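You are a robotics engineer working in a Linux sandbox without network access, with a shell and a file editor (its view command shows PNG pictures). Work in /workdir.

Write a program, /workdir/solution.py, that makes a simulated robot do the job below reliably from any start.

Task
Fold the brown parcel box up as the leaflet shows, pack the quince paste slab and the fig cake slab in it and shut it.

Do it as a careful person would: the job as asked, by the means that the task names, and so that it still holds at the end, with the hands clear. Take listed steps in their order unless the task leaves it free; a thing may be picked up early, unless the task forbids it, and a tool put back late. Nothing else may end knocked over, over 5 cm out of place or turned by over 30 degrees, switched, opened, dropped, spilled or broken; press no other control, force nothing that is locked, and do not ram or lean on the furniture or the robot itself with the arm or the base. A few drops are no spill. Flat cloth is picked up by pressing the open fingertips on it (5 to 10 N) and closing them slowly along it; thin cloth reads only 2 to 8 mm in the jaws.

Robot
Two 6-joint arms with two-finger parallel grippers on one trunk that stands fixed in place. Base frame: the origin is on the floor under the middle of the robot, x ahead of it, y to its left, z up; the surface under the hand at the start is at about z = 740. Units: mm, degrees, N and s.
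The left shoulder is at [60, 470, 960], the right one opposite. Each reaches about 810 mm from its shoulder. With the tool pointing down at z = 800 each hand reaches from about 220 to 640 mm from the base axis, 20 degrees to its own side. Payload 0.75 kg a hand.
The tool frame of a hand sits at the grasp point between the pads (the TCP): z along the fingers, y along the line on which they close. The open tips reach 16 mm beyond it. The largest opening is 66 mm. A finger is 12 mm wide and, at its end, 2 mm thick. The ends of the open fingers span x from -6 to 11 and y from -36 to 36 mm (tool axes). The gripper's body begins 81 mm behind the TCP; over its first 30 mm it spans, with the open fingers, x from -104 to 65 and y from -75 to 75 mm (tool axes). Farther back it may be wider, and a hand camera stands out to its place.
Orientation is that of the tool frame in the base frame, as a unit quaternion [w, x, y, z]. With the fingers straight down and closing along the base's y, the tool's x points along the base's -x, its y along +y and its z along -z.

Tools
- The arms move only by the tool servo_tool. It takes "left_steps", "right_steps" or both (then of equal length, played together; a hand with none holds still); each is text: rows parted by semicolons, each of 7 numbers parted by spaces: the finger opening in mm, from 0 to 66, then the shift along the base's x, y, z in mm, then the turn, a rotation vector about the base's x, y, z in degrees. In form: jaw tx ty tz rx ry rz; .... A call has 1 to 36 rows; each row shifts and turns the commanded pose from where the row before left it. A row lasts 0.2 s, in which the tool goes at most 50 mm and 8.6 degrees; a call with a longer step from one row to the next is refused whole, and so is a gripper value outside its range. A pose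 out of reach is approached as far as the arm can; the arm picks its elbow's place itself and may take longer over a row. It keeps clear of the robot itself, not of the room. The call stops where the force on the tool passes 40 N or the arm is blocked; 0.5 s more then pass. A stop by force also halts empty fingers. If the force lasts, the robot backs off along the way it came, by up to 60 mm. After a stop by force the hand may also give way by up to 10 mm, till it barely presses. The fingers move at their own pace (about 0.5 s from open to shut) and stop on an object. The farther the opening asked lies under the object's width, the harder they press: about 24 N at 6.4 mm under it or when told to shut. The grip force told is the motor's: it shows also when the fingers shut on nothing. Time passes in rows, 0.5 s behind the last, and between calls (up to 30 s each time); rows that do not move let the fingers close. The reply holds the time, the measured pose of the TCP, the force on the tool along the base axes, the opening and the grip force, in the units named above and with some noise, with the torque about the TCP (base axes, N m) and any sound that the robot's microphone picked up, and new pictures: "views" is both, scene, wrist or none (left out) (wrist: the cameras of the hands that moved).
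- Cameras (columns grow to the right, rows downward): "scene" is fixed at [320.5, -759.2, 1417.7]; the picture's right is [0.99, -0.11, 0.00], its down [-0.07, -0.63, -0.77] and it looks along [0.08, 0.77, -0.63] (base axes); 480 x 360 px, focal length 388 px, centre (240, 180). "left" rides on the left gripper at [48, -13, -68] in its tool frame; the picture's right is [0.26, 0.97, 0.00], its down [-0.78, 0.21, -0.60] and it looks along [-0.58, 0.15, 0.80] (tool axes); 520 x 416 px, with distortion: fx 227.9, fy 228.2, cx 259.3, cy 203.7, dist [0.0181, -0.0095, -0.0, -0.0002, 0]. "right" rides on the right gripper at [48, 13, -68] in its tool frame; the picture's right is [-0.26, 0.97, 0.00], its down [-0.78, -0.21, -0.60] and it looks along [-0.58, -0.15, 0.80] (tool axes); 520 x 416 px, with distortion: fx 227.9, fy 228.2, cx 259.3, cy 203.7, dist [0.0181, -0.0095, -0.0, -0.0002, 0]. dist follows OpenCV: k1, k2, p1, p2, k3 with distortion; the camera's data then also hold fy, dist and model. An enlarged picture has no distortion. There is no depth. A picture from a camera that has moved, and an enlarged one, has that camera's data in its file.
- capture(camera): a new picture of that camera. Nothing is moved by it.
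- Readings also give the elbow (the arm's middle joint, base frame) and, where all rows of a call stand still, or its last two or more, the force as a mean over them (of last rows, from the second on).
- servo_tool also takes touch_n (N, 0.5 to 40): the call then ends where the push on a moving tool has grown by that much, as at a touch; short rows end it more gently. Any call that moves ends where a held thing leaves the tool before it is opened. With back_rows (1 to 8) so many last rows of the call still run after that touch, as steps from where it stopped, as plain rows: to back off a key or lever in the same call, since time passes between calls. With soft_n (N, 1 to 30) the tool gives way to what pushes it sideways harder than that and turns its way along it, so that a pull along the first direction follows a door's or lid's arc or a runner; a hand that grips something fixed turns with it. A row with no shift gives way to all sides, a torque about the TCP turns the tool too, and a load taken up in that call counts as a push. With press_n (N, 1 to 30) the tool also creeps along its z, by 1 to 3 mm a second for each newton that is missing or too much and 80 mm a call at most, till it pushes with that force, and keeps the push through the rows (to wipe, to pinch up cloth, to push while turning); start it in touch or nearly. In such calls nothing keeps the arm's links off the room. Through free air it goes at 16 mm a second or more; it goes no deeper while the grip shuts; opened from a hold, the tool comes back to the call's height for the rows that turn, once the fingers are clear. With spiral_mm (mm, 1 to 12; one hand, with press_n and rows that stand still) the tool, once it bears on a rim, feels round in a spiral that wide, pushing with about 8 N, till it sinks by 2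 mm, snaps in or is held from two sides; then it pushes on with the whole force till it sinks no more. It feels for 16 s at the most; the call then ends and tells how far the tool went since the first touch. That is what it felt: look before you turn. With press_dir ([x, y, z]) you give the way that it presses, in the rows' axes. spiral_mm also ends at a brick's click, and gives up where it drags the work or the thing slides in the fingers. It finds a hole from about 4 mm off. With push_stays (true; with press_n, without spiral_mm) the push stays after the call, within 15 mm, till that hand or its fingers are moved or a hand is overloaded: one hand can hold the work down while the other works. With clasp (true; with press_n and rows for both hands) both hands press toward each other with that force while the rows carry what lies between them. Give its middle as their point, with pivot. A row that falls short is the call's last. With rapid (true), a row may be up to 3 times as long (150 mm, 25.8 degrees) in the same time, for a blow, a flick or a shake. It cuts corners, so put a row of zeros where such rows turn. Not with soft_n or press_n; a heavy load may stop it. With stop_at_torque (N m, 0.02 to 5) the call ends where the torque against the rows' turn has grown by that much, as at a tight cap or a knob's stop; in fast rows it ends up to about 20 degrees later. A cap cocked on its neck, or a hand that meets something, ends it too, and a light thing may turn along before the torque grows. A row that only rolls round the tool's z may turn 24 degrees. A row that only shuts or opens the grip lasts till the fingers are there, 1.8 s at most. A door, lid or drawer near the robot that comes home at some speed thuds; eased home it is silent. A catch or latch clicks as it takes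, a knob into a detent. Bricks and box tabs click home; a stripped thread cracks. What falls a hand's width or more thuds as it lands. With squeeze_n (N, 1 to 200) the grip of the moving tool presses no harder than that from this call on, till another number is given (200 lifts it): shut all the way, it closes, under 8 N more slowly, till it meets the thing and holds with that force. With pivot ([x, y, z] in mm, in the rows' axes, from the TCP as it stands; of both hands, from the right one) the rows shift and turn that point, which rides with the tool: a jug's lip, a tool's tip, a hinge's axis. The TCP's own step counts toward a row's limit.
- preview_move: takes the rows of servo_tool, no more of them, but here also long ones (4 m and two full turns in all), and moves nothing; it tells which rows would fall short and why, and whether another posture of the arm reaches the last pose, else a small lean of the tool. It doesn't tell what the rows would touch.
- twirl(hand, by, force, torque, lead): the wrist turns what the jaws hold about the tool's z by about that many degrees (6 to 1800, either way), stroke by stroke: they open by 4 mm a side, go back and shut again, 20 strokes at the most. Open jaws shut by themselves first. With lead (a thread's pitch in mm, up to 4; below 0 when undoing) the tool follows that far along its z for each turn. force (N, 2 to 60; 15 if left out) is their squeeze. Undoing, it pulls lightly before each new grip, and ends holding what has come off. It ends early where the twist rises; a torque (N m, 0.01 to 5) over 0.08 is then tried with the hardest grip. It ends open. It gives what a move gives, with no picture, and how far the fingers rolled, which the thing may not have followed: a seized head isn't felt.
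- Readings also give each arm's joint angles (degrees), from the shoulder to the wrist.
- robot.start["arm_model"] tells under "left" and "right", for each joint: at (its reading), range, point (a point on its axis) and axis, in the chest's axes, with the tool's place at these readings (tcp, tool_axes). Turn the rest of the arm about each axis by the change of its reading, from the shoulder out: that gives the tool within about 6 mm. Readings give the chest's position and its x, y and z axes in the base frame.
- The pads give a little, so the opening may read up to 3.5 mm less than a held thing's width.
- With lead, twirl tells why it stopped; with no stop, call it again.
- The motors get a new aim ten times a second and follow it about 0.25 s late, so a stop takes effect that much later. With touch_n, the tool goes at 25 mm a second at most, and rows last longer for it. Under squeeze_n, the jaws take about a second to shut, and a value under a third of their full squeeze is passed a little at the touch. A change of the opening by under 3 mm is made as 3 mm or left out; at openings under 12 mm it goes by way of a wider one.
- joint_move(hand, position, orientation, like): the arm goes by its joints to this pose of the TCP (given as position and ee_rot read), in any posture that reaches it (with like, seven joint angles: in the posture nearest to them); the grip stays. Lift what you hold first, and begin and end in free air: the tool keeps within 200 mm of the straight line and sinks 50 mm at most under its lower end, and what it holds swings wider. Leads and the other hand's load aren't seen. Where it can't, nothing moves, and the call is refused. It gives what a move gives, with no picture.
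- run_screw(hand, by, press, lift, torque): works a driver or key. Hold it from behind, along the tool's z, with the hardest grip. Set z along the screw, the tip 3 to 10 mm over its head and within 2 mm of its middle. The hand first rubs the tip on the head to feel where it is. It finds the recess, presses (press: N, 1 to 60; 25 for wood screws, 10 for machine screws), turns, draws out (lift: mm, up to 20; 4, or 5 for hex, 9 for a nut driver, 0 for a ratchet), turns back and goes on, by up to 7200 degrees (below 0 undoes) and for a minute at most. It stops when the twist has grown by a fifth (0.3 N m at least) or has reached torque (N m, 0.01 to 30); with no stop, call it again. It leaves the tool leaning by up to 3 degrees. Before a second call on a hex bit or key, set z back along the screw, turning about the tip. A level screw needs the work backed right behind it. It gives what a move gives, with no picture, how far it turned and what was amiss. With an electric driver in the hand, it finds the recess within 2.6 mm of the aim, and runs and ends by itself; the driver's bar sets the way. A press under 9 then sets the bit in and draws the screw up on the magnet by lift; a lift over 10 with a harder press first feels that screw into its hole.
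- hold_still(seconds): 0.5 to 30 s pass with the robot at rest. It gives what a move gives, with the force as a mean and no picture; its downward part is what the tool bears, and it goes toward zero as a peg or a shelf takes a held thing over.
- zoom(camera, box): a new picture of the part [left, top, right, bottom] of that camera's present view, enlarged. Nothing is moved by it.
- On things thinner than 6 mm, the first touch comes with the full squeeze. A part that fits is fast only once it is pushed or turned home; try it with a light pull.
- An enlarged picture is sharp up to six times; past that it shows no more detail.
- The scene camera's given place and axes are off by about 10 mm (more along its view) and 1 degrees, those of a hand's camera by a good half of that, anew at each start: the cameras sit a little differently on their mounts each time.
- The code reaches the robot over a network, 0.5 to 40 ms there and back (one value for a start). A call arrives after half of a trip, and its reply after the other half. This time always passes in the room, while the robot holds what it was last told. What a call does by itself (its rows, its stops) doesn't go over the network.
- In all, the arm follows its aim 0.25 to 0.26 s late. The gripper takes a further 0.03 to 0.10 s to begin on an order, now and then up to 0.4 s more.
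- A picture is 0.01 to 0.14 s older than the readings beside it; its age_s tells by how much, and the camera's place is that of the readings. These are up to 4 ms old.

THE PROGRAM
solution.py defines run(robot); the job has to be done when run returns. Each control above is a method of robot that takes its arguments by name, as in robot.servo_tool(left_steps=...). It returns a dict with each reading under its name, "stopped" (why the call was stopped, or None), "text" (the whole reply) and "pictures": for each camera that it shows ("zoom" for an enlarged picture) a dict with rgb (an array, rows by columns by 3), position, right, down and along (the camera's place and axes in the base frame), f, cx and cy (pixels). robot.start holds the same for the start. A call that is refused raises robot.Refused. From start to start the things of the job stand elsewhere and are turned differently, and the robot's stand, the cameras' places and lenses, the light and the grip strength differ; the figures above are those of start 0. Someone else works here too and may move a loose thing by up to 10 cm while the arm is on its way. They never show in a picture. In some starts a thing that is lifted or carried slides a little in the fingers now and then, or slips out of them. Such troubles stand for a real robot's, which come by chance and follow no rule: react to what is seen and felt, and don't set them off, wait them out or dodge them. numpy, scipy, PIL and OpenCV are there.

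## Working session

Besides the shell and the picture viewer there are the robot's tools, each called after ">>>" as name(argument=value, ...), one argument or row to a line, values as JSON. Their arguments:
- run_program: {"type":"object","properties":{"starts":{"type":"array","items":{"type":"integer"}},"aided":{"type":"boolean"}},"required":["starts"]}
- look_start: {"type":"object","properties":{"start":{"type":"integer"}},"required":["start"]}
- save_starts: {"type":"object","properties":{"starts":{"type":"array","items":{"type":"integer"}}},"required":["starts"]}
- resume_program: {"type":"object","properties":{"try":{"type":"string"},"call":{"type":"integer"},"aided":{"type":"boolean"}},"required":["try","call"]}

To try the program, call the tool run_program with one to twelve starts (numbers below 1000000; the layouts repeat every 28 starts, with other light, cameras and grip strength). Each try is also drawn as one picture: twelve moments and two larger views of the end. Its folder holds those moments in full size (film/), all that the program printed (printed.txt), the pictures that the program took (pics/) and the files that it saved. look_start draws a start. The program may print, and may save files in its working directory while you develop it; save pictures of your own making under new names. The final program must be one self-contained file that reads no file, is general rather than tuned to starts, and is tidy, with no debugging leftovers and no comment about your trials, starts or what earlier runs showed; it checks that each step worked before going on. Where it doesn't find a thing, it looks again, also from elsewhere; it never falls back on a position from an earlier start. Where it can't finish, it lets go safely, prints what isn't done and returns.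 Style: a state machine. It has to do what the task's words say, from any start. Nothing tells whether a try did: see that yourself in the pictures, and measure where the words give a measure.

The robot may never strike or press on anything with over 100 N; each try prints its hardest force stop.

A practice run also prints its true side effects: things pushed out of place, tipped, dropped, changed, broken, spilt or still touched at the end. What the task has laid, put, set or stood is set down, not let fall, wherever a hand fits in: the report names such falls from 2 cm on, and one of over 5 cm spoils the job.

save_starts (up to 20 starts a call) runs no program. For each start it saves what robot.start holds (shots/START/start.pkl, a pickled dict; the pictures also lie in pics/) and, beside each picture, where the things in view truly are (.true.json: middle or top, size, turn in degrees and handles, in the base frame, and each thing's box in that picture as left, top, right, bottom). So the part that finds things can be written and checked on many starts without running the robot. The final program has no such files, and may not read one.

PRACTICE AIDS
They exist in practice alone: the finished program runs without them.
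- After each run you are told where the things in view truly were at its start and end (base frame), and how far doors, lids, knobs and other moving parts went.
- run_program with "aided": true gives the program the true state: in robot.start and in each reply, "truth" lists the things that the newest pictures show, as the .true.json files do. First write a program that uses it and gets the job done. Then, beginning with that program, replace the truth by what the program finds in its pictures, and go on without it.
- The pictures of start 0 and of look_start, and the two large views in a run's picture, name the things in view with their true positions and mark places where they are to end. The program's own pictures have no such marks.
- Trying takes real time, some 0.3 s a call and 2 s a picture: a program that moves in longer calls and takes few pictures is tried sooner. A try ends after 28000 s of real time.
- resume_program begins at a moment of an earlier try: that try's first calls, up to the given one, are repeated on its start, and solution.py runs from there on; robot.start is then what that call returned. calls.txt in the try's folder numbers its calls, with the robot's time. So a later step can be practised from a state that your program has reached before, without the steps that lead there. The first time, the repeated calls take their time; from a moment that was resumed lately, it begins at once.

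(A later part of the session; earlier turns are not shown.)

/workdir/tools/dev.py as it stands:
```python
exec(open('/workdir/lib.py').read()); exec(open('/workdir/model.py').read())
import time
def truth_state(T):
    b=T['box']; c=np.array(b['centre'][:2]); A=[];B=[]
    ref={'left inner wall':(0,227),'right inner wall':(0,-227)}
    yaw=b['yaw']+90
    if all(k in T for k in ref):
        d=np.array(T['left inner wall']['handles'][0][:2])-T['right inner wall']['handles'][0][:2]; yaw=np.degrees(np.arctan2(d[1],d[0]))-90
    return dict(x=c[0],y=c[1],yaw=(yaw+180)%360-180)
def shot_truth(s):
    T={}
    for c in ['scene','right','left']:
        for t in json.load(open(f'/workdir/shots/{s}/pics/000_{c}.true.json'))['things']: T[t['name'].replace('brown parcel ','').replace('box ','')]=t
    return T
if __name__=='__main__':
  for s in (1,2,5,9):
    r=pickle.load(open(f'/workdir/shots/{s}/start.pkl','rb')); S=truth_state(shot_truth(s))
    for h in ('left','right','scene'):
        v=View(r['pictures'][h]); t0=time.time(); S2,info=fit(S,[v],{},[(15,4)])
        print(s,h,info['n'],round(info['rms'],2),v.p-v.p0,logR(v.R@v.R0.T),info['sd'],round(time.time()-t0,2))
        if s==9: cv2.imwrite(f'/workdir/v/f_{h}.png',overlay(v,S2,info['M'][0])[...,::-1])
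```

```bash
cd /workdir && cat src/c_vision.py
```

```text
# ---------------------------------------------------------------- seeing

class View:
    """One picture, freed of distortion, with the camera's pose (R, p) and simple colour maps."""

    def __init__(self, picture, camera):
        self.camera = camera
        self.f = float(picture['f'])
        self.centre = np.array([picture['cx'], picture['cy']], float)
        self.rgb = picture['rgb']
        if picture.get('dist') is not None:
            K = np.array([[self.f, 0, self.centre[0]], [0, picture['fy'], self.centre[1]], [0, 0, 1]])
            square = K.copy()
            square[1, 1] = self.f
            self.rgb = cv2.undistort(self.rgb, K, np.asarray(picture['dist'], float), None, square)
        self.R = nearest_rotation(np.column_stack([picture['right'], picture['down'], picture['along']]))
        self.p = np.array(picture['position'], float)
        self.told = (self.R, self.p)
        r, g, b = cv2.split(cv2.GaussianBlur(self.rgb.astype(np.float32), (0, 0), 0.7))
        total = r + g + b + 12
        self.light, self.warm, self.red, self.contrast = total / 3, (r - b) / total, (r - g) / total, r - b
        self.card = ((self.warm > 0.07) & (self.light > 45) & (self.red < 0.75 * self.warm)).astype(np.float32)
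        self.table = ((self.warm < 0) & (self.light > 45)).astype(np.float32)

    def project(self, points, pose=None):
        R, p = pose or (self.R, self.p)
        local = (points - p) @ R
        return self.centre - 0.5 + self.f * local[..., :2] / np.maximum(local[..., 2:], 5), local[..., 2]

    @staticmethod
    def sample(image, xy):
        xy = xy.astype(np.float32)
        return cv2.remap(image, xy[..., 0], xy[..., 1], cv2.INTER_LINEAR, borderMode=cv2.BORDER_CONSTANT)

    def paint(self, mask, polygon):
        depth = (polygon - self.p) @ self.R[:, 2] - 10
        kept = []
        for i in range(len(polygon)):
            j = (i + 1) % len(polygon)
            if depth[i] > 0:
                kept.append(polygon[i])
            if depth[i] * depth[j] < 0:
                kept.append(polygon[i] + (polygon[j] - polygon[i]) * depth[i] / (depth[i] - depth[j]))
        if len(kept) > 2:
            cv2.fillPoly(mask, [np.round(self.project(np.array(kept))[0] * 8).astype(np.int32)], 1, shift=3)

    def silhouette(self, places):
        mask = np.zeros(self.warm.shape, np.uint8)
        for name in NAMES:
            for z in (0, CARD):
                self.paint(mask, outline(places, name, z))
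        return mask.astype(np.float32)

    def match(self, places, reach):
        """Pair points on the model's silhouette with card-to-table steps up to reach pixels away."""
        def pixels(flat, z):
            return self.project(to_room(places, EDGE_PANEL, np.c_[flat, np.full(len(flat), z)]))

        (under, depth), (over, _), (ahead, _) = pixels(EDGE_AT, 0), pixels(EDGE_AT, CARD), pixels(EDGE_AT + EDGE_DIR, CARD)
        along = ahead - over
        length = np.maximum(np.linalg.norm(along, axis=1), 1e-6)
        normal = np.c_[along[:, 1], -along[:, 0]] / length[:, None]
        mask = self.silhouette(places)
        gap = 2.5 + np.abs(((over - under) * normal).sum(1))[:, None] / 2
        plus, minus = (self.sample(mask, ((under + over) / 2 + s * gap * normal)[None])[0] for s in (1, -1))
        normal *= np.where(plus > minus, -1, 1)[:, None]
        upper = ((over - under) * normal).sum(1) > 0
        edge = np.where(upper[:, None], over, under)
        inside = ((edge > 3) & (edge < np.array(mask.shape[::-1]) - 4)).all(1)
        index = np.nonzero((np.minimum(plus, minus) < 0.1) & inside & (depth > 20) & (length * depth / self.f > 0.2))[0]
        if not len(index):
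            return index, np.zeros((0, 3)), np.zeros((0, 2)), np.zeros((0, 2))
        k = np.arange(-reach - 3, reach + 4)
        line = edge[index, None] + k[None, :, None] * normal[index, None]
        card, table = self.sample(self.card, line) > 0.5, self.sample(self.table, line) > 0.5
        value = self.sample(self.contrast, line)
        clean = card[:, :-6] & card[:, 1:-5] & table[:, 5:-1] & table[:, 6:]
        score = np.where(clean, (value[:, 2:-4] - value[:, 4:-2]) / (1 + (k[3:-3] / reach) ** 2), 0)
        row, best = np.arange(len(index)), score.argmax(1)
        high, low = value[row, best + 1], value[row, best + 5]
        part = sum(np.clip((value[row, best + m] - low) / np.maximum(high - low, 1), 0, 1) for m in (2, 3, 4))
        found = edge[index] + (k[best + 3] - 1.5 + part)[:, None] * normal[index]
        got = score[row, best] > 0
        index = index[got]
        return EDGE_PANEL[index], np.c_[EDGE_AT[index], CARD * upper[index]], found[got], normal[index]

    def misfit(self, places, matches, pose=None):
        panel, points, found, normal = matches
        return ((self.project(to_room(places, panel, points), pose)[0] - found) * normal).sum(1)


def robust_step(residual, x, sigma, width):
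    """One Gauss-Newton step on pixel residuals, with a Cauchy loss and a zero-mean prior on x."""
    r = residual(x)
    J = np.column_stack([(residual(x + 0.02 * e) - r) / 0.02 for e in np.eye(len(x))])
    step = np.zeros(len(x))
    for scale in (3, 3, 1, 1, 1, 1):
        w = 0.25 / width ** 2 / (1 + ((r + J @ step) / (scale * width)) ** 2)
        A = J.T @ (J * w[:, None]) + np.diag(1 / sigma ** 2)
        step = -np.linalg.solve(A, J.T @ (w * r) + x / sigma ** 2)
    return x + step, np.sqrt(np.diag(np.linalg.inv(A)))


def fit_box(box, views, free, camera_sigmas, reaches):
    """Fit the values named in free (name -> prior spread) and each camera's pose to the silhouettes.

    Returns the new box state, the spread left on each value and the number of edge points that agree."""
    keys = list(free)
    sigma = np.r_[[free[k] for k in keys], np.repeat(camera_sigmas, 3)]
    start = [(v.R, v.p) for v in views]

    def state(x):
        return {**box, **{k: box.get(k, 0) + d for k, d in zip(keys, x)}}

    def pose(x, i):
        d = x[len(keys) + 6 * i:][:6]
        return rotv(d[3:]) @ start[i][0], start[i][1] + d[:3]

    def residual(x):
        places = placed(state(x))
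        return np.concatenate([v.misfit(places, v.matches, pose(x, i)) for i, v in enumerate(views)])

    x = np.zeros(len(sigma))
    for reach in reaches:
        places = placed(state(x))
        for v in views:
            v.matches = v.match(places, reach)
        x, spread = robust_step(residual, x, sigma, max(0.8, reach / 4))
        for i, v in enumerate(views):
            v.R, v.p = pose(x, i)
    return state(x), dict(zip(keys, spread)), int((np.abs(residual(x)) < 1.2).sum())


def overlap(box, views):
    """How much more card than table the views show inside the box's silhouette."""
    places = placed(box)
    return sum(float(np.vdot(v.silhouette(places), v.card - v.table)) for v in views)


def climb(box, views):
    """Move the box about until its silhouette covers the most card and the least table."""
    best = overlap(box, views)
    for scale in (24, 8, 3):
        for _ in range(20):
            trials = [{**box, key: box[key] + scale * step} for key in ('x', 'y', 'yaw')
                      for step in ((0.3, -0.3) if key == 'yaw' else (1, -1))]
            scores = [overlap(trial, views) for trial in trials]
            if max(scores) <= best:
                break
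            best, box = max(scores), trials[int(np.argmax(scores))]
    return box


def track_box(box, views, moved):
    """The box's new state, and the spread left on it, after the creases named in moved were worked."""
    for _ in range(2):
        for key in moved:
            angles = sorted(range(0, 121, 4), key=lambda a: abs(a - box.get(key, 0)))
            box = max(({**box, key: a} for a in angles), key=lambda state: overlap(state, views) - 2 * abs(state[key] - angles[0]))
        box = climb(box, views)
    free = {'x': 5, 'y': 5, 'yaw': 2, **{key: 2 for key in NAMES if box.get(key, 0) > 3}, **{key: 8 for key in moved}}
    sigmas = [(0.7, 0.25) if view.camera in HANDS else (1.0, 0.05) for view in views]
    return fit_box(box, views, free, sigmas, (12, 8, 5, 4, 3))


CELL = 4.0
GRID_X, GRID_Y = np.arange(-100, 900, CELL), np.arange(-700, 700, CELL)


def from_above(view, image, height):
    """An image of the view laid on a level grid (rows along x, columns along y) at that height."""
    grid = np.stack(np.broadcast_arrays(GRID_X[:, None], GRID_Y[None, :], TABLE + height), -1)
    xy, depth = view.project(grid)
    return view.sample(image, xy) * (depth > 20)


def search_blank(views):
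    """Coarse place of the flat blank: the best overlap of its shape with card-coloured parts of the table."""
    evidence = sum(from_above(v, v.card - v.table, CARD) for v in views).astype(np.float32)
    half = 80
    best = (0, None)
    for yaw in range(-180, 180, 4):
        places = placed({'x': 0, 'y': 0, 'yaw': yaw})
        shape = np.zeros((2 * half + 1,) * 2, np.uint8)
        for name in NAMES:
            cv2.fillPoly(shape, [np.round(outline(places, name, 0)[:, 1::-1] / CELL + half).astype(np.int32)], 1)
        rim = cv2.dilate(shape, np.ones((15, 15), np.uint8))
        score = cv2.matchTemplate(evidence, 2 * shape.astype(np.float32) - rim, cv2.TM_CCORR)
        i, j = np.unravel_index(score.argmax(), score.shape)
        if score[i, j] > max(best[0], 0.25 * shape.sum()):
            best = (score[i, j], {'x': GRID_X[i + half], 'y': GRID_Y[j + half], 'yaw': float(yaw)})
    return best[1]
```

```bash
cd /workdir && cat src/d_arms.py
```

```text
# ---------------------------------------------------------------- moving

JOINTS = [0, 1, 3, 4, 5, 6]
DEAD_BAND = np.array([0.22, 0.9, 0.45, 0.12, 0.2, 0.15])  # degrees that friction keeps each joint behind its aim
STIFFNESS = np.array([2200, 3200, 5000, 1200, 5000, 300.0])  # N mm for each degree off the aim


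class Hitch(Exception):
    """A step could not be carried through."""


class Arm:
    """Kinematics of one arm from the robot's own model."""

    def __init__(self, model, chest):
        self.at = np.array(model['at'])[JOINTS]
        self.range = np.array(model['range'])[JOINTS]
        self.points = np.array(model['point'])[JOINTS] + chest
        self.axes = np.array([unit(model['axis'][i]) for i in JOINTS])
        self.tcp = np.array(model['tcp']) + chest
        self.tool = nearest_rotation(np.array(model['tool_axes']).T)

    def forward(self, q, jacobian=False):
        R, t, axes, points = np.eye(3), np.zeros(3), [], []
        for axis, point, turn in zip(self.axes, self.points, q - self.at):
            axes.append(R @ axis)
            points.append(R @ point + t)
            Q = rotv(axis * turn)
            R, t = R @ Q, R @ (point - Q @ point) + t
        p, R = R @ self.tcp + t, R @ self.tool
        if not jacobian:
            return p, R
        return p, R, np.hstack([np.radians(np.cross(axes, p - np.array(points))), axes]).T

    def inverse(self, p, R, q):
        weight = np.array([1, 1, 1, 3, 3, 3.0])
        for _ in range(60):
            now, axes, J = self.forward(q, True)
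            error = np.r_[p - now, log_rot(R @ axes.T)] * weight
            if np.linalg.norm(error) < 0.02:
                break
            J = J * weight[:, None]
            step = np.linalg.solve(J.T @ J + 0.01 * np.eye(6), J.T @ error)
            q = np.clip(q + step * min(1, 15 / np.abs(step).max()), self.range[:, 0], self.range[:, 1])
        return q, np.linalg.norm(error)


class Hand:
    """One hand. Poses are those of the point midway between the fingertips, corrected by the calibration:
    tip and axes are where it is, aim and R where it was last sent."""

    def __init__(self, name, start):
        self.name = name
        self.arm = Arm(start['arm_model'][name], np.array(start['chest position'], float))
        self.offset, self.mount = np.zeros(6), np.zeros(6)
        self.lag = np.zeros(6)
        self.jaw = min(66, round(start[name + '_opening']))
        self.read(start)
        self.sync()

    def read(self, reply):
        self.told = (np.array(reply[self.name + '_position'], float), quat_rot(reply[self.name + '_ee_rot']))
        self.joints = self.arm.inverse(*self.told, np.array(reply[self.name + '_joint angles'])[JOINTS])[0]
        p, self.axes = self.arm.forward(self.joints + self.offset)
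        self.tip = p + self.axes @ TIP
        self.force = np.array(reply[self.name + '_ft_force'])
        self.opening = reply[self.name + '_opening']

    def sync(self):
        """Take the place where the hand has come to rest as its aim."""
        self.q, self.aim, self.R = self.joints, self.tip, self.axes
        self.push = np.zeros(3)
        self.command = self.arm.forward(self.q + self.lag)

    def path(self, way, mm, deg):
        """Cut way points (tip, axes, jaw, push; None keeps the last) into steps of at most mm, deg and 3 N."""
        last, steps = (self.aim, self.R, self.jaw, self.push), []
        for point in way:
            p, R, _, force = last
            last = q, Q, jaw, push = [old if new is None else new for old, new in zip(last, (*point, None, None, None))]
            turn = log_rot(Q @ R.T)
            n = int(np.ceil(max(1, np.linalg.norm(q - p) / mm, np.linalg.norm(turn) / deg, np.linalg.norm(push - force) / 3)))
            steps += [(p + (q - p) * i / n, rotv(turn * i / n) @ R, jaw, force + (push - force) * i / n)
                      for i in range(1, n + 1)]
        return steps

    def rows(self, steps):
        """Servo rows for the steps. Each joint is led by as much as it gives under the push that the fingertips are
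        to exert, and by its dead band in the way that it last turned."""
        rows = []
        for tip, R, jaw, push in steps:
            q, miss = self.arm.inverse(tip - R @ TIP, R, self.q + self.offset)
            J = self.arm.forward(q, True)[2]
            lead = (np.degrees(J[:3].T @ push) + J[3:].T @ np.cross(R @ TIP, push)) / STIFFNESS
            q = q - self.offset
            watch(self, q, miss, tip)  # DEV
            self.lag = np.clip(self.lag + (q - self.q) * DEAD_BAND / 0.08, -DEAD_BAND, DEAD_BAND)
            p, Q = self.arm.forward(q + lead + self.lag)
            shift, turn = p - self.command[0], log_rot(Q @ self.command[1].T)
            part = 1 / max(1, np.linalg.norm(shift) / 49, np.linalg.norm(turn) / 8.5)
            rows.append(' '.join(f'{value:.3f}' for value in (jaw, *(part * shift), *(part * turn))))
            self.command = (self.command[0] + part * shift, rotv(part * turn) @ self.command[1])
            self.q, self.aim, self.R, self.jaw, self.push = q, tip, R, jaw, push
        return ';'.join(rows)

    def camera_pose(self, view, offset, mount):
        p, R = self.arm.forward(view.joints + offset)
        return R @ rotv(mount[3:]) @ view.in_tool[0], p + R @ (view.in_tool[1] + mount[:3])


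class Rig:
    """Both hands and the cameras."""

    def __init__(self, robot):
        self.robot = robot
        self.reply = robot.start
        self.hands = {name: Hand(name, robot.start) for name in HANDS}
        self.first_scene, self.scene_shift = robot.start['pictures']['scene'], np.zeros(6)

    def take(self, reply):
        self.reply = reply
        for hand in self.hands.values():
            hand.read(reply)

    def move(self, ways, mm=30, deg=6, free=False, **options):
        """Run way points for one or both hands. Card that slides out from between the fingers ends a call; the way
        is then taken up again. Any other stop is a hitch."""
        paths = {name: self.hands[name].path(way, mm, deg) for name, way in ways.items()}
        count = max(len(path) for path in paths.values())
        for path in paths.values():
            path += [path[-1]] * (count - len(path))
        done = 0
        while done < count:
            rows = {name + '_steps': self.hands[name].rows(path[done:done + 36]) for name, path in paths.items()}
            self.take(self.robot.servo_tool(**rows, **options))
            remark(self)  # DEV
            stop = self.reply['stopped']
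            if not stop:
                done += 36
                continue
            self.take(self.robot.hold_still(seconds=0.5))
            for hand in self.hands.values():
                hand.lag = np.zeros(6)
                hand.sync()
            row = re.search(r'row (\d+)', stop)
            if 'left the tool' not in stop or not row:
                raise Hitch(stop)
            done += max(1, int(row.group(1)) - 1)
        if free:
            for name in paths:
                self.hands[name].sync()

    def view(self, camera, picture=None):
        """A view from that camera, placed by the calibration."""
        if picture is None:
            reply = self.robot.capture(camera=camera)
            note_truth(reply)  # DEV
            picture = reply['pictures'][camera]
        view = View(picture, camera)
        if camera in HANDS:
            hand = self.hands[camera]
            p, R = hand.told
            view.joints, view.in_tool = hand.joints, (R.T @ view.R, R.T @ (view.p - p))
            view.R, view.p = hand.camera_pose(view, hand.offset, hand.mount)
        else:
            view.R, view.p = rotv(self.scene_shift[3:]) @ view.R, view.p + self.scene_shift[:3]
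        return view

    def close_view(self, point, radius):
        """An enlarged view from the scene camera of the room round a point."""
        whole = self.view('scene', self.first_scene)
        size = np.array(whole.rgb.shape[1::-1])
        centre, depth = whole.project(point)
        half = np.minimum(radius * whole.f / depth * np.array([1, 0.75]), size / 2)
        centre = np.clip(centre, half, size - half)
        reply = self.robot.zoom(camera='scene', box=[int(value) for value in (*(centre - half), *(centre + half))])
        note_truth(reply)  # DEV
        return self.view('scene', reply['pictures']['zoom'])

    def calibrate(self, box, views):
        """Find joint offsets, camera mounts and the blank's place from views already matched to the blank.

        Returns the blank's place and the worst view's median misfit in pixels."""
        arm_sigma = [1, 0.5, 0.5, 2, 2, 2] + [6] * 3 + [0.5] * 3
        sigma = np.array([50, 50, 20] + arm_sigma * 2 + [12] * 3 + [1] * 3)

        def state(x):
            return {'x': box['x'] + x[0], 'y': box['y'] + x[1], 'yaw': box['yaw'] + x[2]}

        def misfits(x):
            places, out = placed(state(x)), []
            for v in views:
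                if v.camera in HANDS:
                    own = x[3 + 12 * HANDS.index(v.camera):]
                    pose = self.hands[v.camera].camera_pose(v, own[:6], own[6:12])
                else:
                    pose = rotv(x[30:33]) @ v.told[0], v.told[1] + x[27:30]
                out.append(v.misfit(places, v.matches, pose))
            return out

        x = np.zeros(len(sigma))
        for width in (8, 2, 0.8):
            x, _ = robust_step(lambda x: np.concatenate(misfits(x)), x, sigma, width)
        for i, hand in enumerate(self.hands.values()):
            hand.offset, hand.mount = x[3 + 12 * i:][:6], x[9 + 12 * i:][:6]
            hand.read(self.reply)
            hand.sync()
        self.scene_shift = x[27:33]
        return state(x), max(np.median(np.abs(m)) for m in misfits(x))
```

```bash
cd /workdir && cat src/e_work.py
```

```text
# ---------------------------------------------------------------- working on card

STILL = (None,)
SLACK = np.zeros(3)
OTHER = {'left': 'right', 'right': 'left'}
CLEAR = 250  # fingertips this high over the table pass over everything


def lean(hand, toward_u=0.0, outward=0.0, spin=0.0):
    """Tool axes pointing down, the wrist leaning ahead and to its own side; at spin 0 the camera faces the robot."""
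    s = SIDE[hand]
    back = np.array([sind(toward_u), s * sind(outward), np.sqrt(1 - sind(toward_u) ** 2 - sind(outward) ** 2)])
    return frame(-back, x=[-cosd(spin), s * sind(spin), 0])


def astride(inward, R, jaw=66):
    """From the outer fingertip to the middle between the tips."""
    return jaw / 2 * np.sign(R[:, 1] @ inward) * R[:, 1]


def sprung_back(peak):
    """The angle at which a crease rests after it was bent to the peak."""
    return 0.57 * (peak - 14)


class Fold:
    """A panel that turns about its crease, which yields at that moment (N mm). Flat, it points against inward;
    at 90 degrees it points up."""

    def __init__(self, crease, inward, length, moment, up=UP):
        self.crease, self.inward, self.length, self.moment, self.up = crease, inward, length, moment, up

    def turn(self, angle):
        return rotv(np.cross(self.up, self.inward) * angle)

    def directions(self, angle):
        """Away from the crease, and the way the panel turns."""
        return self.turn(angle) @ -self.inward, self.turn(angle) @ self.up

    def at(self, angle, radius=None, side=0):
        """Point in the panel (side 0) or on its outer face (side 1), at its edge unless a radius is given."""
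        radial, onward = self.directions(angle)
        return self.crease + (self.length if radius is None else radius) * radial - side * CARD / 2 * onward

    def push(self, angle, turning, pressing):
        """Push at the edge; its parts round the crease and toward it are shares of what makes the crease yield."""
        radial, onward = self.directions(angle)
        return self.moment / self.length * (turning * onward - pressing * radial)


class Bench:
    """The rig, the box as it was last seen, and the moves that all the steps of the job are made of."""

    def __init__(self, robot):
        self.rig = Rig(robot)
        self.hands = self.rig.hands
        self.box = None

    @property
    def axes(self):
        return rotv([0, 0, self.box['yaw']])

    def at(self, u, v, z):
        return self.axes @ [u, v, z] + [self.box['x'], self.box['y'], TABLE]

    def angle(self, name):
        return self.box.get(name, 0)

    def on_panel(self, name, u, v, z, **angles):
        """Room place of a point of the flat blank, and the panel's turn, with some creases at other angles."""
        R, t = placed({**self.box, **angles})[name]
        return R @ [u, v, z] + t, R

    def lean(self, name, *angles):
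        return self.axes @ lean(name, *angles)

    def look(self, *moved, hands=HANDS):
        """Update the box from new pictures; moved names the creases that may be far from their last angles."""
        views = [self.rig.view(name) for name in hands] + [self.rig.close_view(self.at(50, 0, 50), 330)]
        self.box, spread, count = track_box(self.box, views, moved)
        report(self, views, spread, count)  # DEV

    def way_to(self, name, tip, R, jaw, height=110):
        """Way points up to a height over the table, across, and down to a pose; a long spin goes the way the wrist can."""
        hand = self.hands[name]
        start, end = (np.r_[p[:2], max(p[2], TABLE + height)] for p in (hand.aim, tip))
        first, last = ((np.degrees(np.arctan2(SIDE[name] * Q[1, 0], -Q[0, 0])) + 125) % 360 - 125 for Q in (hand.R, R))
        middle = [((start + end) / 2, lean(name, 0, 10, (first + last) / 2))] if abs(last - first) > 120 else []
        return [(start, None, None, SLACK), *middle, (end, R, jaw), (tip,), STILL]

    def travel(self, name, tip, R, jaw, height=110):
        self.rig.move({name: self.way_to(name, tip, R, jaw, height)}, mm=40, deg=8, free=True, squeeze_n=200)

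    def stand_back(self, names=HANDS):
        """Take the hands up and away to where their cameras see the whole box."""
        ways = {}
        for name in names:
            hand = self.hands[name]
            post = np.array([self.box['x'] - 30, self.box['y'] + SIDE[name] * 190, TABLE + CLEAR])
            ways[name] = [(hand.tip, None, None, SLACK), (hand.tip + 15 * UP,)] if hand.tip[2] < TABLE + CLEAR - 20 else []
            rise = self.way_to(name, post, lean(name, 0, 0, 10), 66, CLEAR)
            ways[name] += rise + [STILL]
        self.rig.move(ways, mm=40, deg=8, free=True, squeeze_n=200)

    def let_go(self, name, jaw=30):
        hand = self.hands[name]
        self.rig.move({name: [(hand.tip, None, None, SLACK), (None, None, jaw), STILL, STILL, (hand.tip - 60 * hand.axes[:, 2],)]}, mm=20)

    def hold(self, name, u, v, R, force=17, height=110):
        """Pin the card to the table with the shut fingertips."""
        spot = self.at(u, v, CARD + 0.5)
        self.travel(name, spot + 14 * UP, R, 0, height)
        self.rig.move({name: [(spot, R), (None, None, None, -force * UP), STILL]}, mm=5)

    def work(self, name, way, mm=9, deg=6, **options):
        """Run way points that push on the card. If the other hand pins it, that one meets the level part of the push."""
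        path, other = self.hands[name].path(way, mm, deg), self.hands[OTHER[name]]
        ways = {name: path}
        if other.push[2] < -1:
            ways[other.name] = [(None, None, None, np.r_[-0.8 * push[:2], other.push[2]]) for *_, push in path]
        self.rig.move(ways, mm + 1, deg + 1, **options)

    def scoop(self, name, fold, R, peak=46):
        """Give a flat panel a first bend: the outer finger lands beside its edge, presses on the edge and lifts it."""
        hand, shift = self.hands[name], astride(fold.inward, R) + (5 * abs(R[2, 0]) + 0.7 - CARD / 2) * UP

        def ramp(height):
            return fold.at(0) + shift - (4.5 + 1.2 * height) * fold.inward + height * UP

        self.travel(name, ramp(14), R, 66)
        self.rig.move({name: [(ramp(7), R), STILL]}, mm=5, free=True)
        self.rig.move({name: [(ramp(1.5), R), STILL]}, mm=5, free=True)
        self.rig.move({name: [(ramp(0), R), (fold.at(0) + shift,)]}, mm=2)
        print('   down', self.axes.T @ (hand.tip - hand.aim))  # DEV
        way = [(fold.at(a) + shift, R, 66, fold.push(a, min(1, a / 8), 1.9)) for a in (0, 2, 4, 8, *range(16, peak + 1, 6))]
        self.work(name, way)
        peek(self, name, 'scooped')  # DEV
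        rest = fold.at(sprung_back(peak)) + shift
        self.work(name, [(rest, R, 66, SLACK), (rest - 8 * fold.inward + 10 * UP,)])

    def fold_over(self, name, fold, R, rest, peak, depth=15, once_under=None):
        """Get the outer finger under a bent panel's edge, push the panel round to the peak and ease it back."""
        along, end = R[:, 2], max(rest, sprung_back(peak))
        flush = np.degrees(np.arctan2(-along[2], along @ fold.inward))
        first = min(depth, (fold.at(rest, side=1)[2] - TABLE - 4) / -along[2] - 5 * abs(R[2, 0]))

        def place(a, load=0.0, gap=0.0, height=0.0):
            deep = np.interp(a, [rest + 15, max(flush, rest + 16)], [first, depth])
            finger = fold.at(a, side=1) + deep * along if a < flush else fold.at(a, fold.length - deep, 1)
            jaw = np.interp(a, [35, 75, 120], [66, 32, 22])
            return finger + astride(fold.inward, R, jaw) - gap * fold.inward + height * UP, R, jaw, fold.push(a, load, load / 2)

        if np.linalg.norm(self.hands[name].aim - place(rest)[0]) > 45:
            self.travel(name, *place(rest, 0, 11, 30)[:3])
        self.rig.move({name: [place(rest, 0, 11, 8), STILL]}, free=True)
        self.work(name, [place(rest, 0, 11), place(rest)])
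        if once_under:
            once_under()
        way = [place(a, min(1, (a - rest) / (0.75 * rest + 14))) for a in (*np.arange(rest + 6, peak - 4, 8), peak)]
        self.work(name, way + [STILL], squeeze_n=10)
        peek(self, name, 'peak')  # DEV
        way = [place(a, (a - end) / (peak - end)) for a in np.linspace(peak, end, 7)[1:]]
        self.work(name, way + [place(end, 0, 8, 20), place(end, 0, 14, 50), STILL], mm=15)

    def twist(self, folds, poses, peak):
        """Pinch the flat tabs on both sides of an upright panel. Each hand in turn bends its tab; the other holds."""
        def grip(name, angle, away=0):
            R = folds[name].turn(angle) @ poses[name]
            return folds[name].at(angle) - away * R[:, 2], R

        self.rig.move({h: self.way_to(h, *grip(h, 0, 50), 40, 130) for h in folds}, mm=40, deg=8, free=True, squeeze_n=200)
        self.rig.move({h: [grip(h, 0), STILL] for h in folds}, mm=15)
        self.rig.move({h: [(None, None, 0), STILL] for h in folds})
        rest = sprung_back(peak) - 5
        for name in folds:
            peek(self, name, 'pinched')  # DEV
            self.rig.move({name: [grip(name, a) for a in np.linspace(0, peak, 20)] + [STILL]}, deg=8)
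            peek(self, name, 'twisted')  # DEV
            self.rig.move({name: [grip(name, a) for a in np.linspace(peak, rest, 11)]}, deg=8)
        self.rig.move({h: [(None, None, 30), STILL, STILL, grip(h, rest, 60)] for h in folds})

    def crimp(self, folds, poses, radius=32):
        """Push bent tabs round with one finger and pinch them flat against their panel, which the other finger backs.

        Returns the gap that was left between the fingers of each hand."""
        def place(name, angle, gap=0, away=0):
            fold, R = folds[name], poses[name]
            finger = fold.at(angle, radius, 1) - (4 + gap) * fold.inward
            jaw = radius * sind(max(angle, 90)) + np.interp(angle, [90, 150], [10, 3])
            return finger - jaw / 2 * fold.up - away * R[:, 2], R, jaw

        self.rig.move({h: self.way_to(h, *place(h, 45, 16, 55), 130) for h in folds}, mm=40, deg=8, free=True, squeeze_n=200)
        self.rig.move({h: [place(h, 45, 16), STILL] for h in folds}, mm=15)
        peek(self, 'left', 'beside')  # DEV
        self.rig.move({h: [place(h, a) for a in range(45, 151, 7)] + [STILL] for h in folds}, mm=6)
        peek(self, 'left', 'round')  # DEV
        self.rig.move({h: [(*place(h, 172)[:2], 0), STILL, STILL] for h in folds}, squeeze_n=16)
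        for h in folds: peek(self, h, 'crimped')  # DEV
        gaps = {h: self.hands[h].opening for h in folds}
        self.rig.move({h: [place(h, a) for a in range(150, 79, -10)] + [place(h, 80, 12), place(h, 80, 12, 60)] for h in folds},
                      squeeze_n=200)
        return gaps
```

```bash
cd /workdir && cat src/f_job.py src/dev.py exp.py chain.py
```

```text
# ---------------------------------------------------------------- the steps of the job

SURVEY = (((-50, 150, 250), (0, 0, 0)), ((-10, 150, 150), (0, 20, 0)), ((50, 160, 120), (20, 38, 0)),
          ((30, 150, 120), (10, 25, 50)), ((60, 150, 140), (0, 0, 95)), ((60, 150, 150), (-22, 0, 45)),
          ((0, 150, 150), (0, 10, -40)), ((-30, 190, CLEAR), (0, 0, 10)))
NEAR, FAR = 305, 378  # x of the box: flat it must stay clear of the leaflet, later its front must clear the robot


class Job(Bench):
    def survey(self):
        """Look at the flat blank from several sides and calibrate the arms and cameras on it."""
        rig = self.rig
        views = [rig.view(c, rig.reply['pictures'][c]) for c in (*HANDS, 'scene')]
        box = search_blank(views)
        box, _, _ = fit_box(box, views, {'x': 30, 'y': 30, 'yaw': 5}, [(12, 2.5)] * 3, (30, 24, 16, 10))
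        self.box, kept = box, []
        for (dx, dy, z), angles in SURVEY:
            rig.move({h: [(np.array([box['x'] + dx, box['y'] + SIDE[h] * dy, TABLE + z]), lean(h, *angles), 66), STILL, STILL]
                      for h in HANDS}, mm=40, deg=7.5, free=True, views='wrist')
            kept += [rig.view(h, rig.reply['pictures'][h]) for h in HANDS]
        kept.append(rig.close_view(self.at(50, 0, 50), 330))
        counts = [fit_box(box, [v], {}, [(15, 4)], (36, 30, 24, 16, 10, 6, 4, 3))[2] for v in kept]
        self.box, worst = rig.calibrate(box, [v for v, n in zip(kept, counts) if n > 60])
        print(counts, 'worst', worst)  # DEV
        self.look()

    def lies_at(self, x):
        return abs(self.box['x'] - x) < 7 and abs(self.box['y']) < 12 and abs(self.box['yaw']) < 3

    def drag(self, x):
        """Slide the blank under both hands till it lies straight ahead of the robot."""
        start, goal = dict(self.box), {'x': x, 'y': 0, 'yaw': 0}
        u = np.clip(122 * np.tan(np.radians(start['yaw'])), -42, 42)

        def spot(name, z):
            return self.at(SIDE[name] * u, SIDE[name] * (122 - abs(u) / 2), z), lean(name, 0, 3, 15), 0

        self.rig.move({h: self.way_to(h, *spot(h, 18)) for h in HANDS}, mm=40, deg=8, free=True, squeeze_n=200)
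        ways = {h: [spot(h, CARD + 0.5), (None, None, None, -7 * UP), STILL] for h in HANDS}
        ends = {h: spot(h, 0)[0] for h in HANDS}
        for part in np.linspace(0, 1, 9)[1:]:
            self.box = {**start, **{key: start[key] + part * (goal[key] - start[key]) for key in goal}}
            for h in HANDS:
                pull = spot(h, 0)[0] - ends[h]
                ways[h].append((*spot(h, CARD + 0.5), 2 * pull / max(np.linalg.norm(pull), 1) - 7 * UP))
                ends[h] = spot(h, 0)[0]
        self.rig.move({h: way + [STILL] for h, way in ways.items()}, mm=6)
        self.stand_back()
        self.look()

    def crease_back_ear(self, name):
        """Fold a back ear flat onto the back wall, so that it springs back to stand upright."""
        s, ear = SIDE[name], name + ' back ear'
        self.hold(OTHER[name], 84, -s * 35, self.lean(OTHER[name], 0, 28, 0))
        fold = Fold(self.at(84, s * 95, CARD / 2), self.axes @ [0, -s, 0], 52, 160)
        if self.angle(ear) < 14:
            self.scoop(name, fold, self.lean(name, 0, 8, 0), 52)
        self.fold_over(name, fold, self.lean(name, 0, 25, 0), max(20, self.angle(ear)), 169)
        self.stand_back()
        self.look(ear)

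    def ear_grip(self, name, angle, tilt, spin):
        """Pose that pinches a back ear near its tip, with the back wall at that angle."""
        tip, _ = self.on_panel(f'{name} back ear', 76 + spin / 18, SIDE[name] * 134, CARD / 2, back=angle, **{f'{name} back ear': 90})
        return tip, self.lean(name, tilt, 0, spin)

    def crease_back(self):
        """Turn the back wall up by both its ears, as far as the wrists can follow, and ease it back to rest."""
        start = self.angle('back')
        peak = min(94, start + 68)
        rest = sprung_back(peak - 4) + 3

        def grips(angle, load=0.0, away=0.0):
            poses = {h: self.ear_grip(h, angle, 22 - (angle - start), 0) for h in HANDS}
            return {h: (tip - away * R[:, 2], R, None, -load * UP) for h, (tip, R) in poses.items()}

        self.rig.move({h: self.way_to(h, *grips(start, 0, 45)[h][:2], 36, 130) for h in HANDS}, mm=40, deg=8, free=True, squeeze_n=200)
        self.rig.move({h: [grips(start)[h], STILL] for h in HANDS}, mm=15)
        self.rig.move({h: [(None, None, 0), STILL] for h in HANDS})
        peek(self, 'left', 'pinched')  # DEV
        up = [grips(a, np.interp(a, [start, start + 8, peak], [0, 2, 6])) for a in np.linspace(start, peak, 17)[1:]]
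        self.rig.move({h: [step[h] for step in up] + [STILL] for h in HANDS})
        peek(self, 'left', 'raised')  # DEV
        down = [grips(a, np.interp(a, [rest, peak], [1, 6])) for a in np.linspace(peak, rest, 13)[1:]]
        self.rig.move({h: [step[h] for step in down] + [STILL] for h in HANDS})
        peek(self, 'left', 'eased')  # DEV
        self.rig.move({h: [(None, None, 36), STILL, STILL, grips(rest, 0, 70)[h]] for h in HANDS})
        self.stand_back()
        self.look('back')

    def front_fold(self, v):
        return Fold(self.at(-56.5, v, CARD / 2), self.axes @ [1, 0, 0], 64.9, 400)

    def crease_front(self):
        """Lift the front wall off the table and push it nearly upright."""
        self.hold('right', -25, 0, self.lean('right', 18, 24, -90), height=140)
        fold, R = self.front_fold(22), self.lean('left', -6, 18, 90)
        if self.angle('front') < 14:
            self.scoop('left', fold, R)
        self.fold_over('left', fold, R, max(18, self.angle('front')), 80)
        self.stand_back()
        self.look('front')

    def stand_front(self, peak):
        """Fold the front wall down over the floor, so far that it springs back to stand upright."""
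        self.hold('right', 33, -17, self.lean('right', 7, 20, -90), 19, 140)
        self.fold_over('left', self.front_fold(35), self.lean('left', -12, 22, 90), self.angle('front'), peak)
        self.stand_back()
        self.look('front')

    def front_ear_folds(self):
        folds = {}
        for h, s in SIDE.items():
            crease, R = self.on_panel('front', -90, s * 95, CARD / 2)
            folds[h] = Fold(crease, self.axes @ [0, -s, 0], 39, 160, R[:, 2])
        return folds

    def bend_front_ears(self):
        self.twist(self.front_ear_folds(), {h: self.lean(h, self.angle('front') - 90, 0, -90) for h in HANDS}, 132)
        self.stand_back()
        self.look('front', *(h + ' front ear' for h in HANDS))

    def fold_front_ears(self):
        gaps = self.crimp(self.front_ear_folds(), {h: self.lean(h, self.angle('front') - 85, 15, -90) for h in HANDS})
        self.box.update({h + ' front ear': 90 for h in HANDS if gaps[h] > 4})
        self.stand_back()
        self.look('front', *(h + ' front ear' for h in HANDS))

    def front_grip(self, name, tipped=0):
        """Pose that pinches the front wall upright, with the box tipped back by that angle."""
        heel, Q = self.at(56.5, 0, 0), rotv(self.axes[:, 1] * tipped)
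        return heel + Q @ (self.at(-59, -SIDE[name] * 20, 40) - heel), Q @ self.lean(name, -3, 10, -90)

    def hold_front(self, name):
        spot, R = self.front_grip(name)
        self.travel(name, spot - 45 * R[:, 2], R, 66, 130)
        self.rig.move({name: [(spot, R), STILL]}, mm=15)
        self.rig.move({name: [(None, None, 0), STILL, STILL, (None, None, None, -9 * UP)]})

    def crease_side(self, name):
        """The other hand tips the box up by its front wall, so that a finger gets under the flat side, and holds it
        down while the finger pushes the side nearly upright."""
        s, other = SIDE[name], OTHER[name]

        def hold_down():
            self.rig.move({other: [self.front_grip(other), (None, None, None, -9 * UP), STILL]}, mm=8)
            peek(self, name, 'lowered')  # DEV

        self.rig.move({other: [(None, None, None, SLACK), self.front_grip(other, 13), STILL]}, mm=8)
        fold = Fold(self.at(-30, s * 98.2, CARD / 2), self.axes @ [0, -s, 0], 136.4, 230)
        self.fold_over(name, fold, self.lean(name, 0, 33, 0), 8, 92, once_under=hold_down)
        self.stand_back([name])
        self.look(name + ' outer', hands=[name])

    def back_grip(self, name, angle, start, away=0.0):
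        tip, R = self.ear_grip(name, angle, np.interp(angle, [start, 88], [18, -20]), 180)
        return tip - away * R[:, 2], R, None, -np.interp(angle, [start + 5, 88], [0, 11]) * UP

    def raise_back(self, name):
        """Pinch that hand's back ear and hold the back wall upright by it."""
        start = self.angle('back')
        self.travel(name, *self.back_grip(name, start, start, 45)[:2], 36, 140)
        self.rig.move({name: [self.back_grip(name, start, start), STILL]}, mm=15)
        self.rig.move({name: [(None, None, 0), STILL]})
        peek(self, name, 'pinched')  # DEV
        self.rig.move({name: [self.back_grip(name, a, start) for a in np.linspace(start, 88, 14)[1:]] + [STILL]})
        peek(self, name, 'raised')  # DEV

    def brace(self, name):
        """Lay a finger across that hand's front ear and draw the front wall up by it, till the other finger lands on
        the back ear. The two ears then form an arch with the hand as its keystone."""
        s, R, start = SIDE[name], self.lean(name, -12, 50, -102.5), self.angle('front')

        def place(angle):
            return self.on_panel(name + ' front ear', -109.7, s * 136.3, CARD / 2, front=angle)[0] + self.axes @ [23.5, -s * 17.5, 0]

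        def push(angle):
            return self.axes @ rotv([0, angle - 52, 0]) @ [(angle - start) / 10, 0, -10]

        self.travel(name, place(start) + 15 * UP, R, 18, 130)
        way = [(place(a), R, None, push(a)) for a in np.linspace(start, 87, 8)]
        self.rig.move({name: [(place(start), R), way[0]]}, mm=5); peek(self, name, 'landed')  # DEV
        self.rig.move({name: way + [(None, None, None, -20 * UP), STILL]}, mm=5)
        peek(self, name, 'braced')  # DEV

    def fork(self, name, v, z, tilt, jaw, finger=1):
        """Pose astride a side wall, by the place of the outer fingertip (finger 1) or the inner one (-1)."""
        s = SIDE[name]
        R = self.lean(name, 0, tilt, np.interp(tilt, [12, 25], [180, np.interp(v, [140, 235], [166, 140])]))
        return self.at(-18, s * v, z) + finger * astride(self.axes @ [0, -s, 0], R, jaw), R, jaw

    def side_edge(self, name):
        """Distance and angle of a side's free edge from the crease of its outer wall."""
        s = SIDE[name]
        _, v, z = self.axes.T @ (self.on_panel(name + ' inner', 0, s * 231.8, CARD / 2)[0] - self.at(0, s * 98.2, CARD / 2))
        return np.hypot(v, z), np.degrees(np.arctan2(z, s * v))

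    def roll_side(self, name):
        """Push a side up and over its ears with the inner finger; the outer one keeps the outer wall upright."""
        rig, (length, start) = self.rig, self.side_edge(name)

        def under_edge(a, gap=0, height=0):
            depth, jaw = np.interp(a, [start, 85], [14, 20]), np.interp(a, [start, 85], [24, 66])
            return self.fork(name, 100.7 + length * cosd(a) + gap, 1.5 + length * sind(a) - depth + height, 28, jaw, -1)

        def between(outer, inner):
            v, z = np.subtract(inner, outer)
            return self.fork(name, *outer, np.degrees(np.arctan2(z, -v)), min(66, np.hypot(v, z)))

        self.travel(name, *under_edge(start, 20, 10), 150)
        rig.move({name: [under_edge(start, 15)] + [under_edge(a) for a in np.linspace(start, 90, 8)] + [STILL]}, mm=15)
        peek(self, name, 'upright')  # DEV
        over = (((132, 78), (74, 109)), ((114, 61), (56, 92)), ((99, 54), (51, 80)))
        rig.move({name: [between(*tips) for tips in over] + [STILL]}, mm=8)
        peek(self, name, 'broken')  # DEV
        down = (((99.5, 38), (50, 57)), ((99.7, 29), (58, 40)), ((99.7, 23), (68, 30)), ((99.7, 17), (72, 19)), ((99.7, 9), (71, 9)))
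        rig.move({name: [between(*tips) for tips in down] + [STILL]}, mm=5, deg=3, free=True)
        peek(self, name, 'down')  # DEV
        hand = self.hands[name]
        wall = hand.tip - astride(self.axes @ [0, -SIDE[name], 0], hand.axes, hand.opening - 9)
        rig.move({name: [(wall, self.lean(name, 0, 3, 180), 0), STILL, STILL]}, mm=5, squeeze_n=200)
        peek(self, name, 'pinch')  # DEV

    def lock_side(self, name):
        """From the pinch on a rolled side, go up and press on its top till the tabs click into the floor."""
        hand, inward = self.hands[name], self.axes @ [0, -SIDE[name], 0]
        top = np.r_[hand.tip[:2], TABLE + 70.5] + 4.5 * inward
        self.rig.move({name: [(hand.tip, self.lean(name, 0, 0, 180), 36), STILL, STILL, (top + 16 * UP,)]}, mm=20)
        peek(self, name, 'out')  # DEV
        self.rig.move({name: [(None, self.lean(name, 0, 0, 135), 0), STILL, (top + 6 * UP,), STILL]}, free=True)
        self.rig.move({name: [(top,), (None, None, None, -20 * UP), STILL]}, mm=3)
        peek(self, name, 'pressed')  # DEV
        self.rig.move({name: [(hand.tip, None, None, SLACK), (top + 50 * UP,)]})
import pickle, base64, sys
np.set_printoptions(precision=1,suppress=True,linewidth=220)
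TRUTH={}; FRESH={}
RENAME={'front wall':'front','back wall':'back','tuck flap':'flap'}
def tname(n):
    n=n.replace('brown parcel box ','').replace('brown parcel ','').replace('lid wing','wing').replace('wall top','top').replace('outer wall','outer').replace('inner wall','inner')
    return RENAME.get(n,n)
def note_truth(reply):
    d={tname(t['name']):t for t in reply.get('truth',[])}; FRESH.update(d); TRUTH.update(d)
def short(n): return ''.join(w[0] for w in n.split()) if ' ' in n else n
def truth_line():
    if 'box' not in TRUTH: return ''
    b=TRUTH['box']; s=f"T[{b['centre'][0]:.0f},{b['centre'][1]:.0f},{b['centre'][2]:.0f} y{b['yaw']+90:.0f} t{b['tilt']:.0f}] "+' '.join(f"{short(n)}={t['now']:.0f}" for n,t in sorted(FRESH.items()) if 'now' in t and abs(t['now'])>1.5)
    FRESH.clear(); return s
def true_box():
    b=TRUTH['box']; return {'x':b['centre'][0],'y':b['centre'][1],'yaw':b['yaw']+90,**{n:t['now'] for n,t in TRUTH.items() if 'now' in t}}
WARNED={}; LOG=[]
def watch(hand,q,miss,tip):
    if miss>1: kind='REACH'
    elif np.abs(q-hand.q).max()>25 or abs(q[4])<11: kind='SINGULAR'
    else: return
    if not WARNED.get((kind,hand.name)): print(kind,hand.name,tip,round(miss,1),q.round(0))
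    WARNED[kind,hand.name]=True
def remark(rig):
    WARNED.clear(); note_truth(rig.reply)
    LOG.append({n:(h.joints,h.q+h.lag,h.force,np.array(rig.reply[n+'_torque']),h.lag) for n,h in rig.hands.items()})
    known=('t','text','pictures','stopped','truth','arm_model','chest position','chest axes','stops so far')
    own=('position','ee_rot','ft_force','torque','opening','gripper_force','joint angles','elbow','still pressing with','mean force')
    extra=[f'{k}={v}' for k,v in rig.reply.items() if k not in known and k.split('_',1)[-1] not in own and not k.startswith('stop') and 'joints allow' not in k]
    low=rig.reply['text'].lower()
    if any(w in low for w in('click','sound','heard','thud','microph')): extra.append('SOUND '+' '.join(l for l in low.split('\n') if any(w in l for w in('click','sound','heard','thud','microph'))))
    if extra or rig.reply['stopped']: print('NOTE',(rig.reply['stopped'] or '')[:90],[e[:150] for e in extra])
def overlay(v,S,k=2):
    im=cv2.resize(v.rgb,None,fx=k,fy=k,interpolation=cv2.INTER_CUBIC); T=placed(S)
    for n in NAMES:
        xy,z=v.project(outline(T,n,3))
        if z.min()>10: cv2.polylines(im,[np.round(((xy+.5)*k-.5)*8).astype(np.int32)],True,(0,255,0),1,cv2.LINE_AA,3)
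    if hasattr(v,'matches'):
        for p in v.matches[2]: cv2.circle(im,tuple(np.round((p+.5)*k-.5).astype(int)),1,(255,0,255),-1)
    return im
class Counted:
    """Counts the robot calls, so that a saved state can be paired with a call number."""
    def __init__(s,robot,n=0): s._r=robot; s.n=n
    def __getattr__(s,k):
        a=getattr(s._r,k)
        if k in('start','Refused'): return a
        def f(*x,**kw):
            s.n+=1; return a(*x,**kw)
        return f
def save_state(job,tag):
    rig=job.rig; r,rep=rig.robot,rig.reply; rig.robot=None; rig.reply=None
    d={k:v for k,v in job.__dict__.items() if k not in('rig','hands','robot')}
    hands={n:{k:v for k,v in h.__dict__.items() if k!='arm'} for n,h in rig.hands.items()}
    arms={n:h.arm.__dict__ for n,h in rig.hands.items()}
    pickle.dump((d,hands,arms,{k:v for k,v in rig.__dict__.items() if k not in('hands','robot','reply')},dict(TRUTH),r.n),open(f'state_{r.n}_{tag}.pkl','wb'))
    rig.robot,rig.reply=r,rep
def load_state(cls,robot,blob):
    d,hands,arms,rigd,T,n=pickle.loads(base64.b64decode(blob)); TRUTH.update(T)
    job=cls.__new__(cls); job.__dict__.update(d); rig=Rig.__new__(Rig); rig.__dict__.update(rigd); rig.robot=Counted(robot,n); rig.reply=robot.start; rig.hands={}
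    for name in HANDS:
        h=Hand.__new__(Hand); h.push,h.lead=np.zeros(3),np.zeros(6); h.__dict__.update(hands[name]); h.arm=Arm.__new__(Arm); h.arm.__dict__.update(arms[name]); rig.hands[name]=h
    job.rig=rig; job.hands=rig.hands
    for h in rig.hands.values(): h.read(robot.start)
    return job

def snap(job,tag='',w=230,at=None):
    rig=job.rig
    if not hasattr(rig,'cam'):
        v=rig.view('scene'); rig.cam=(v.R,v.p,v.f,v.centre)
    R,p,f,c=rig.cam; l=((np.array([job.box['x']+20,job.box['y'],790.]) if at is None else at)-p)@R; u,v=c+f*l[:2]/l[2]; k=w*f/l[2]
    r=rig.robot.zoom(camera='scene',box=[int(max(0,u-k)),int(max(0,v-.75*k)),int(min(480,u+k)),int(min(360,v+.75*k))]); note_truth(r)
    print(f"#{rig.robot.n} {tag}",truth_line(),' '.join(f"{n[0]}:e{h.tip-h.aim}F{h.force.round(0)}" for n,h in job.hands.items() if np.abs(h.tip-h.aim).max()>0.01))
def peek(job,name,tag=''):
    job.rig.view(name); h=job.hands[name]; print(f'#{job.rig.robot.n}',tag,job.axes.T@(h.tip-h.aim),h.force.round(0),job.hands[OTHER[name]].force.round(0),h.opening,truth_line())
def closeup(job,name,at,w=30,tag=''):
    rig=job.rig; v=rig.view(name); (u,w_),z=v.project(np.array(at)); k=w*v.f/z
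    r=rig.robot.zoom(camera=name,box=[int(max(0,u-k)),int(max(0,w_-.8*k)),int(min(520,u+k)),int(min(416,w_+.8*k))]); note_truth(r)
    print(f'#{rig.robot.n} zoom',tag,truth_line())
def report(job,views,spread,count):
    T=true_box() if 'box' in TRUTH else {}; b=job.box
    def one(k):
        t=f'/{T[k]:.1f}' if k in T and (k in FRESH or k in('x','y','yaw')) else ''
        return f"{short(k)}={b[k]:.1f}{t}"+(f'~{spread[k]:.0f}' if spread[k]>1.5 else '')
    extra=' '.join(f"{short(n)}:{t['now']:.0f}" for n,t in sorted(FRESH.items()) if 'now' in t and abs(t['now'])>3 and n not in spread)
    print(f'  look#{job.rig.robot.n}',count,' '.join(one(k) for k in spread),extra); FRESH.clear()
    ims=[cv2.resize(overlay(v,b),(800,640 if v.camera in HANDS else 600),interpolation=cv2.INTER_AREA) for v in views]
    cv2.imwrite(f'o{job.rig.robot.n:03d}.jpg',np.hstack([np.pad(i,((0,640-len(i)),(0,0),(0,0))) for i in ims])[...,::-1])
def new_job(robot):
    note_truth(robot.start); return Job(Counted(robot))
def truth(job):
    job.rig.view('left'); job.rig.view('right'); job.rig.view('scene'); job.box=true_box(); job.box['x']+=2; print('  truth',truth_line())
def run(robot):
    job=load_state(Job,robot,STATE); rig=job.rig; R,L=job.hands['right'],job.hands['left']
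    name='left'; s=1
    tip=L.tip.copy(); corner=np.r_[tip[:2],TABLE+67]+job.axes@[0,s*4.5,0]
    rig.move({name:[(tip,job.lean(name,0,0,180),0,-14*UP),STILL]}); peek(job,name,f'push z{L.tip[2]-TABLE:.1f}')
    for t in (6,10,14,18):
        Q=rotv(job.axes[:,0]*s*t)
        rig.move({name:[(corner+Q@(tip-corner-job.axes@[0,s*max(0,t-5)*0.48,0]),Q@job.lean(name,0,0,180)),STILL]},deg=2); peek(job,name,f't{t} z{L.tip[2]-TABLE:.1f} {np.degrees(np.arccos(-L.axes[2,2])):.1f}')
        if rig.reply.get('heard'): break
    save_state(job,'tilted')
    rig.move({name:[(tip,job.lean(name,0,0,180),36,SLACK),STILL,STILL]}); peek(job,name,'open')
def run(robot):
    job=load_state(Job,robot,STATE) if STATE else new_job(robot)
    if not STATE: job.survey(); save_state(job,'cal')
    def step(tag,work,done,tries=2):
        if tag in job.__dict__.setdefault('past',[]): return True
        for i in range(tries):
            if done(): break
            print('==',tag); work()
        if done(): job.past.append(tag)
        save_state(job,tag); return done()
    A=job.angle
    (step('near',lambda:job.drag(NEAR),lambda:job.lies_at(NEAR))
     and all(step(h[0]+'be',lambda:job.crease_back_ear(h),lambda:A(h+' back ear')>80) for h in HANDS)
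     and step('back',job.crease_back,lambda:A('back')>39,3)
     and step('far',lambda:job.drag(FAR),lambda:job.lies_at(FAR))
     and step('front',job.crease_front,lambda:A('front')>32)
     and step('stand',lambda:job.stand_front(146),lambda:A('front')>70,1)
     and step('bend',job.bend_front_ears,lambda:min(A(h+' front ear') for h in HANDS)>40,1)
     and step('ears',job.fold_front_ears,lambda:min(A(h+' front ear') for h in HANDS)>80,1)
     and all(step(h[0]+'side',lambda:job.crease_side(h),lambda:A(h+' outer')>25,1) for h in HANDS))
```

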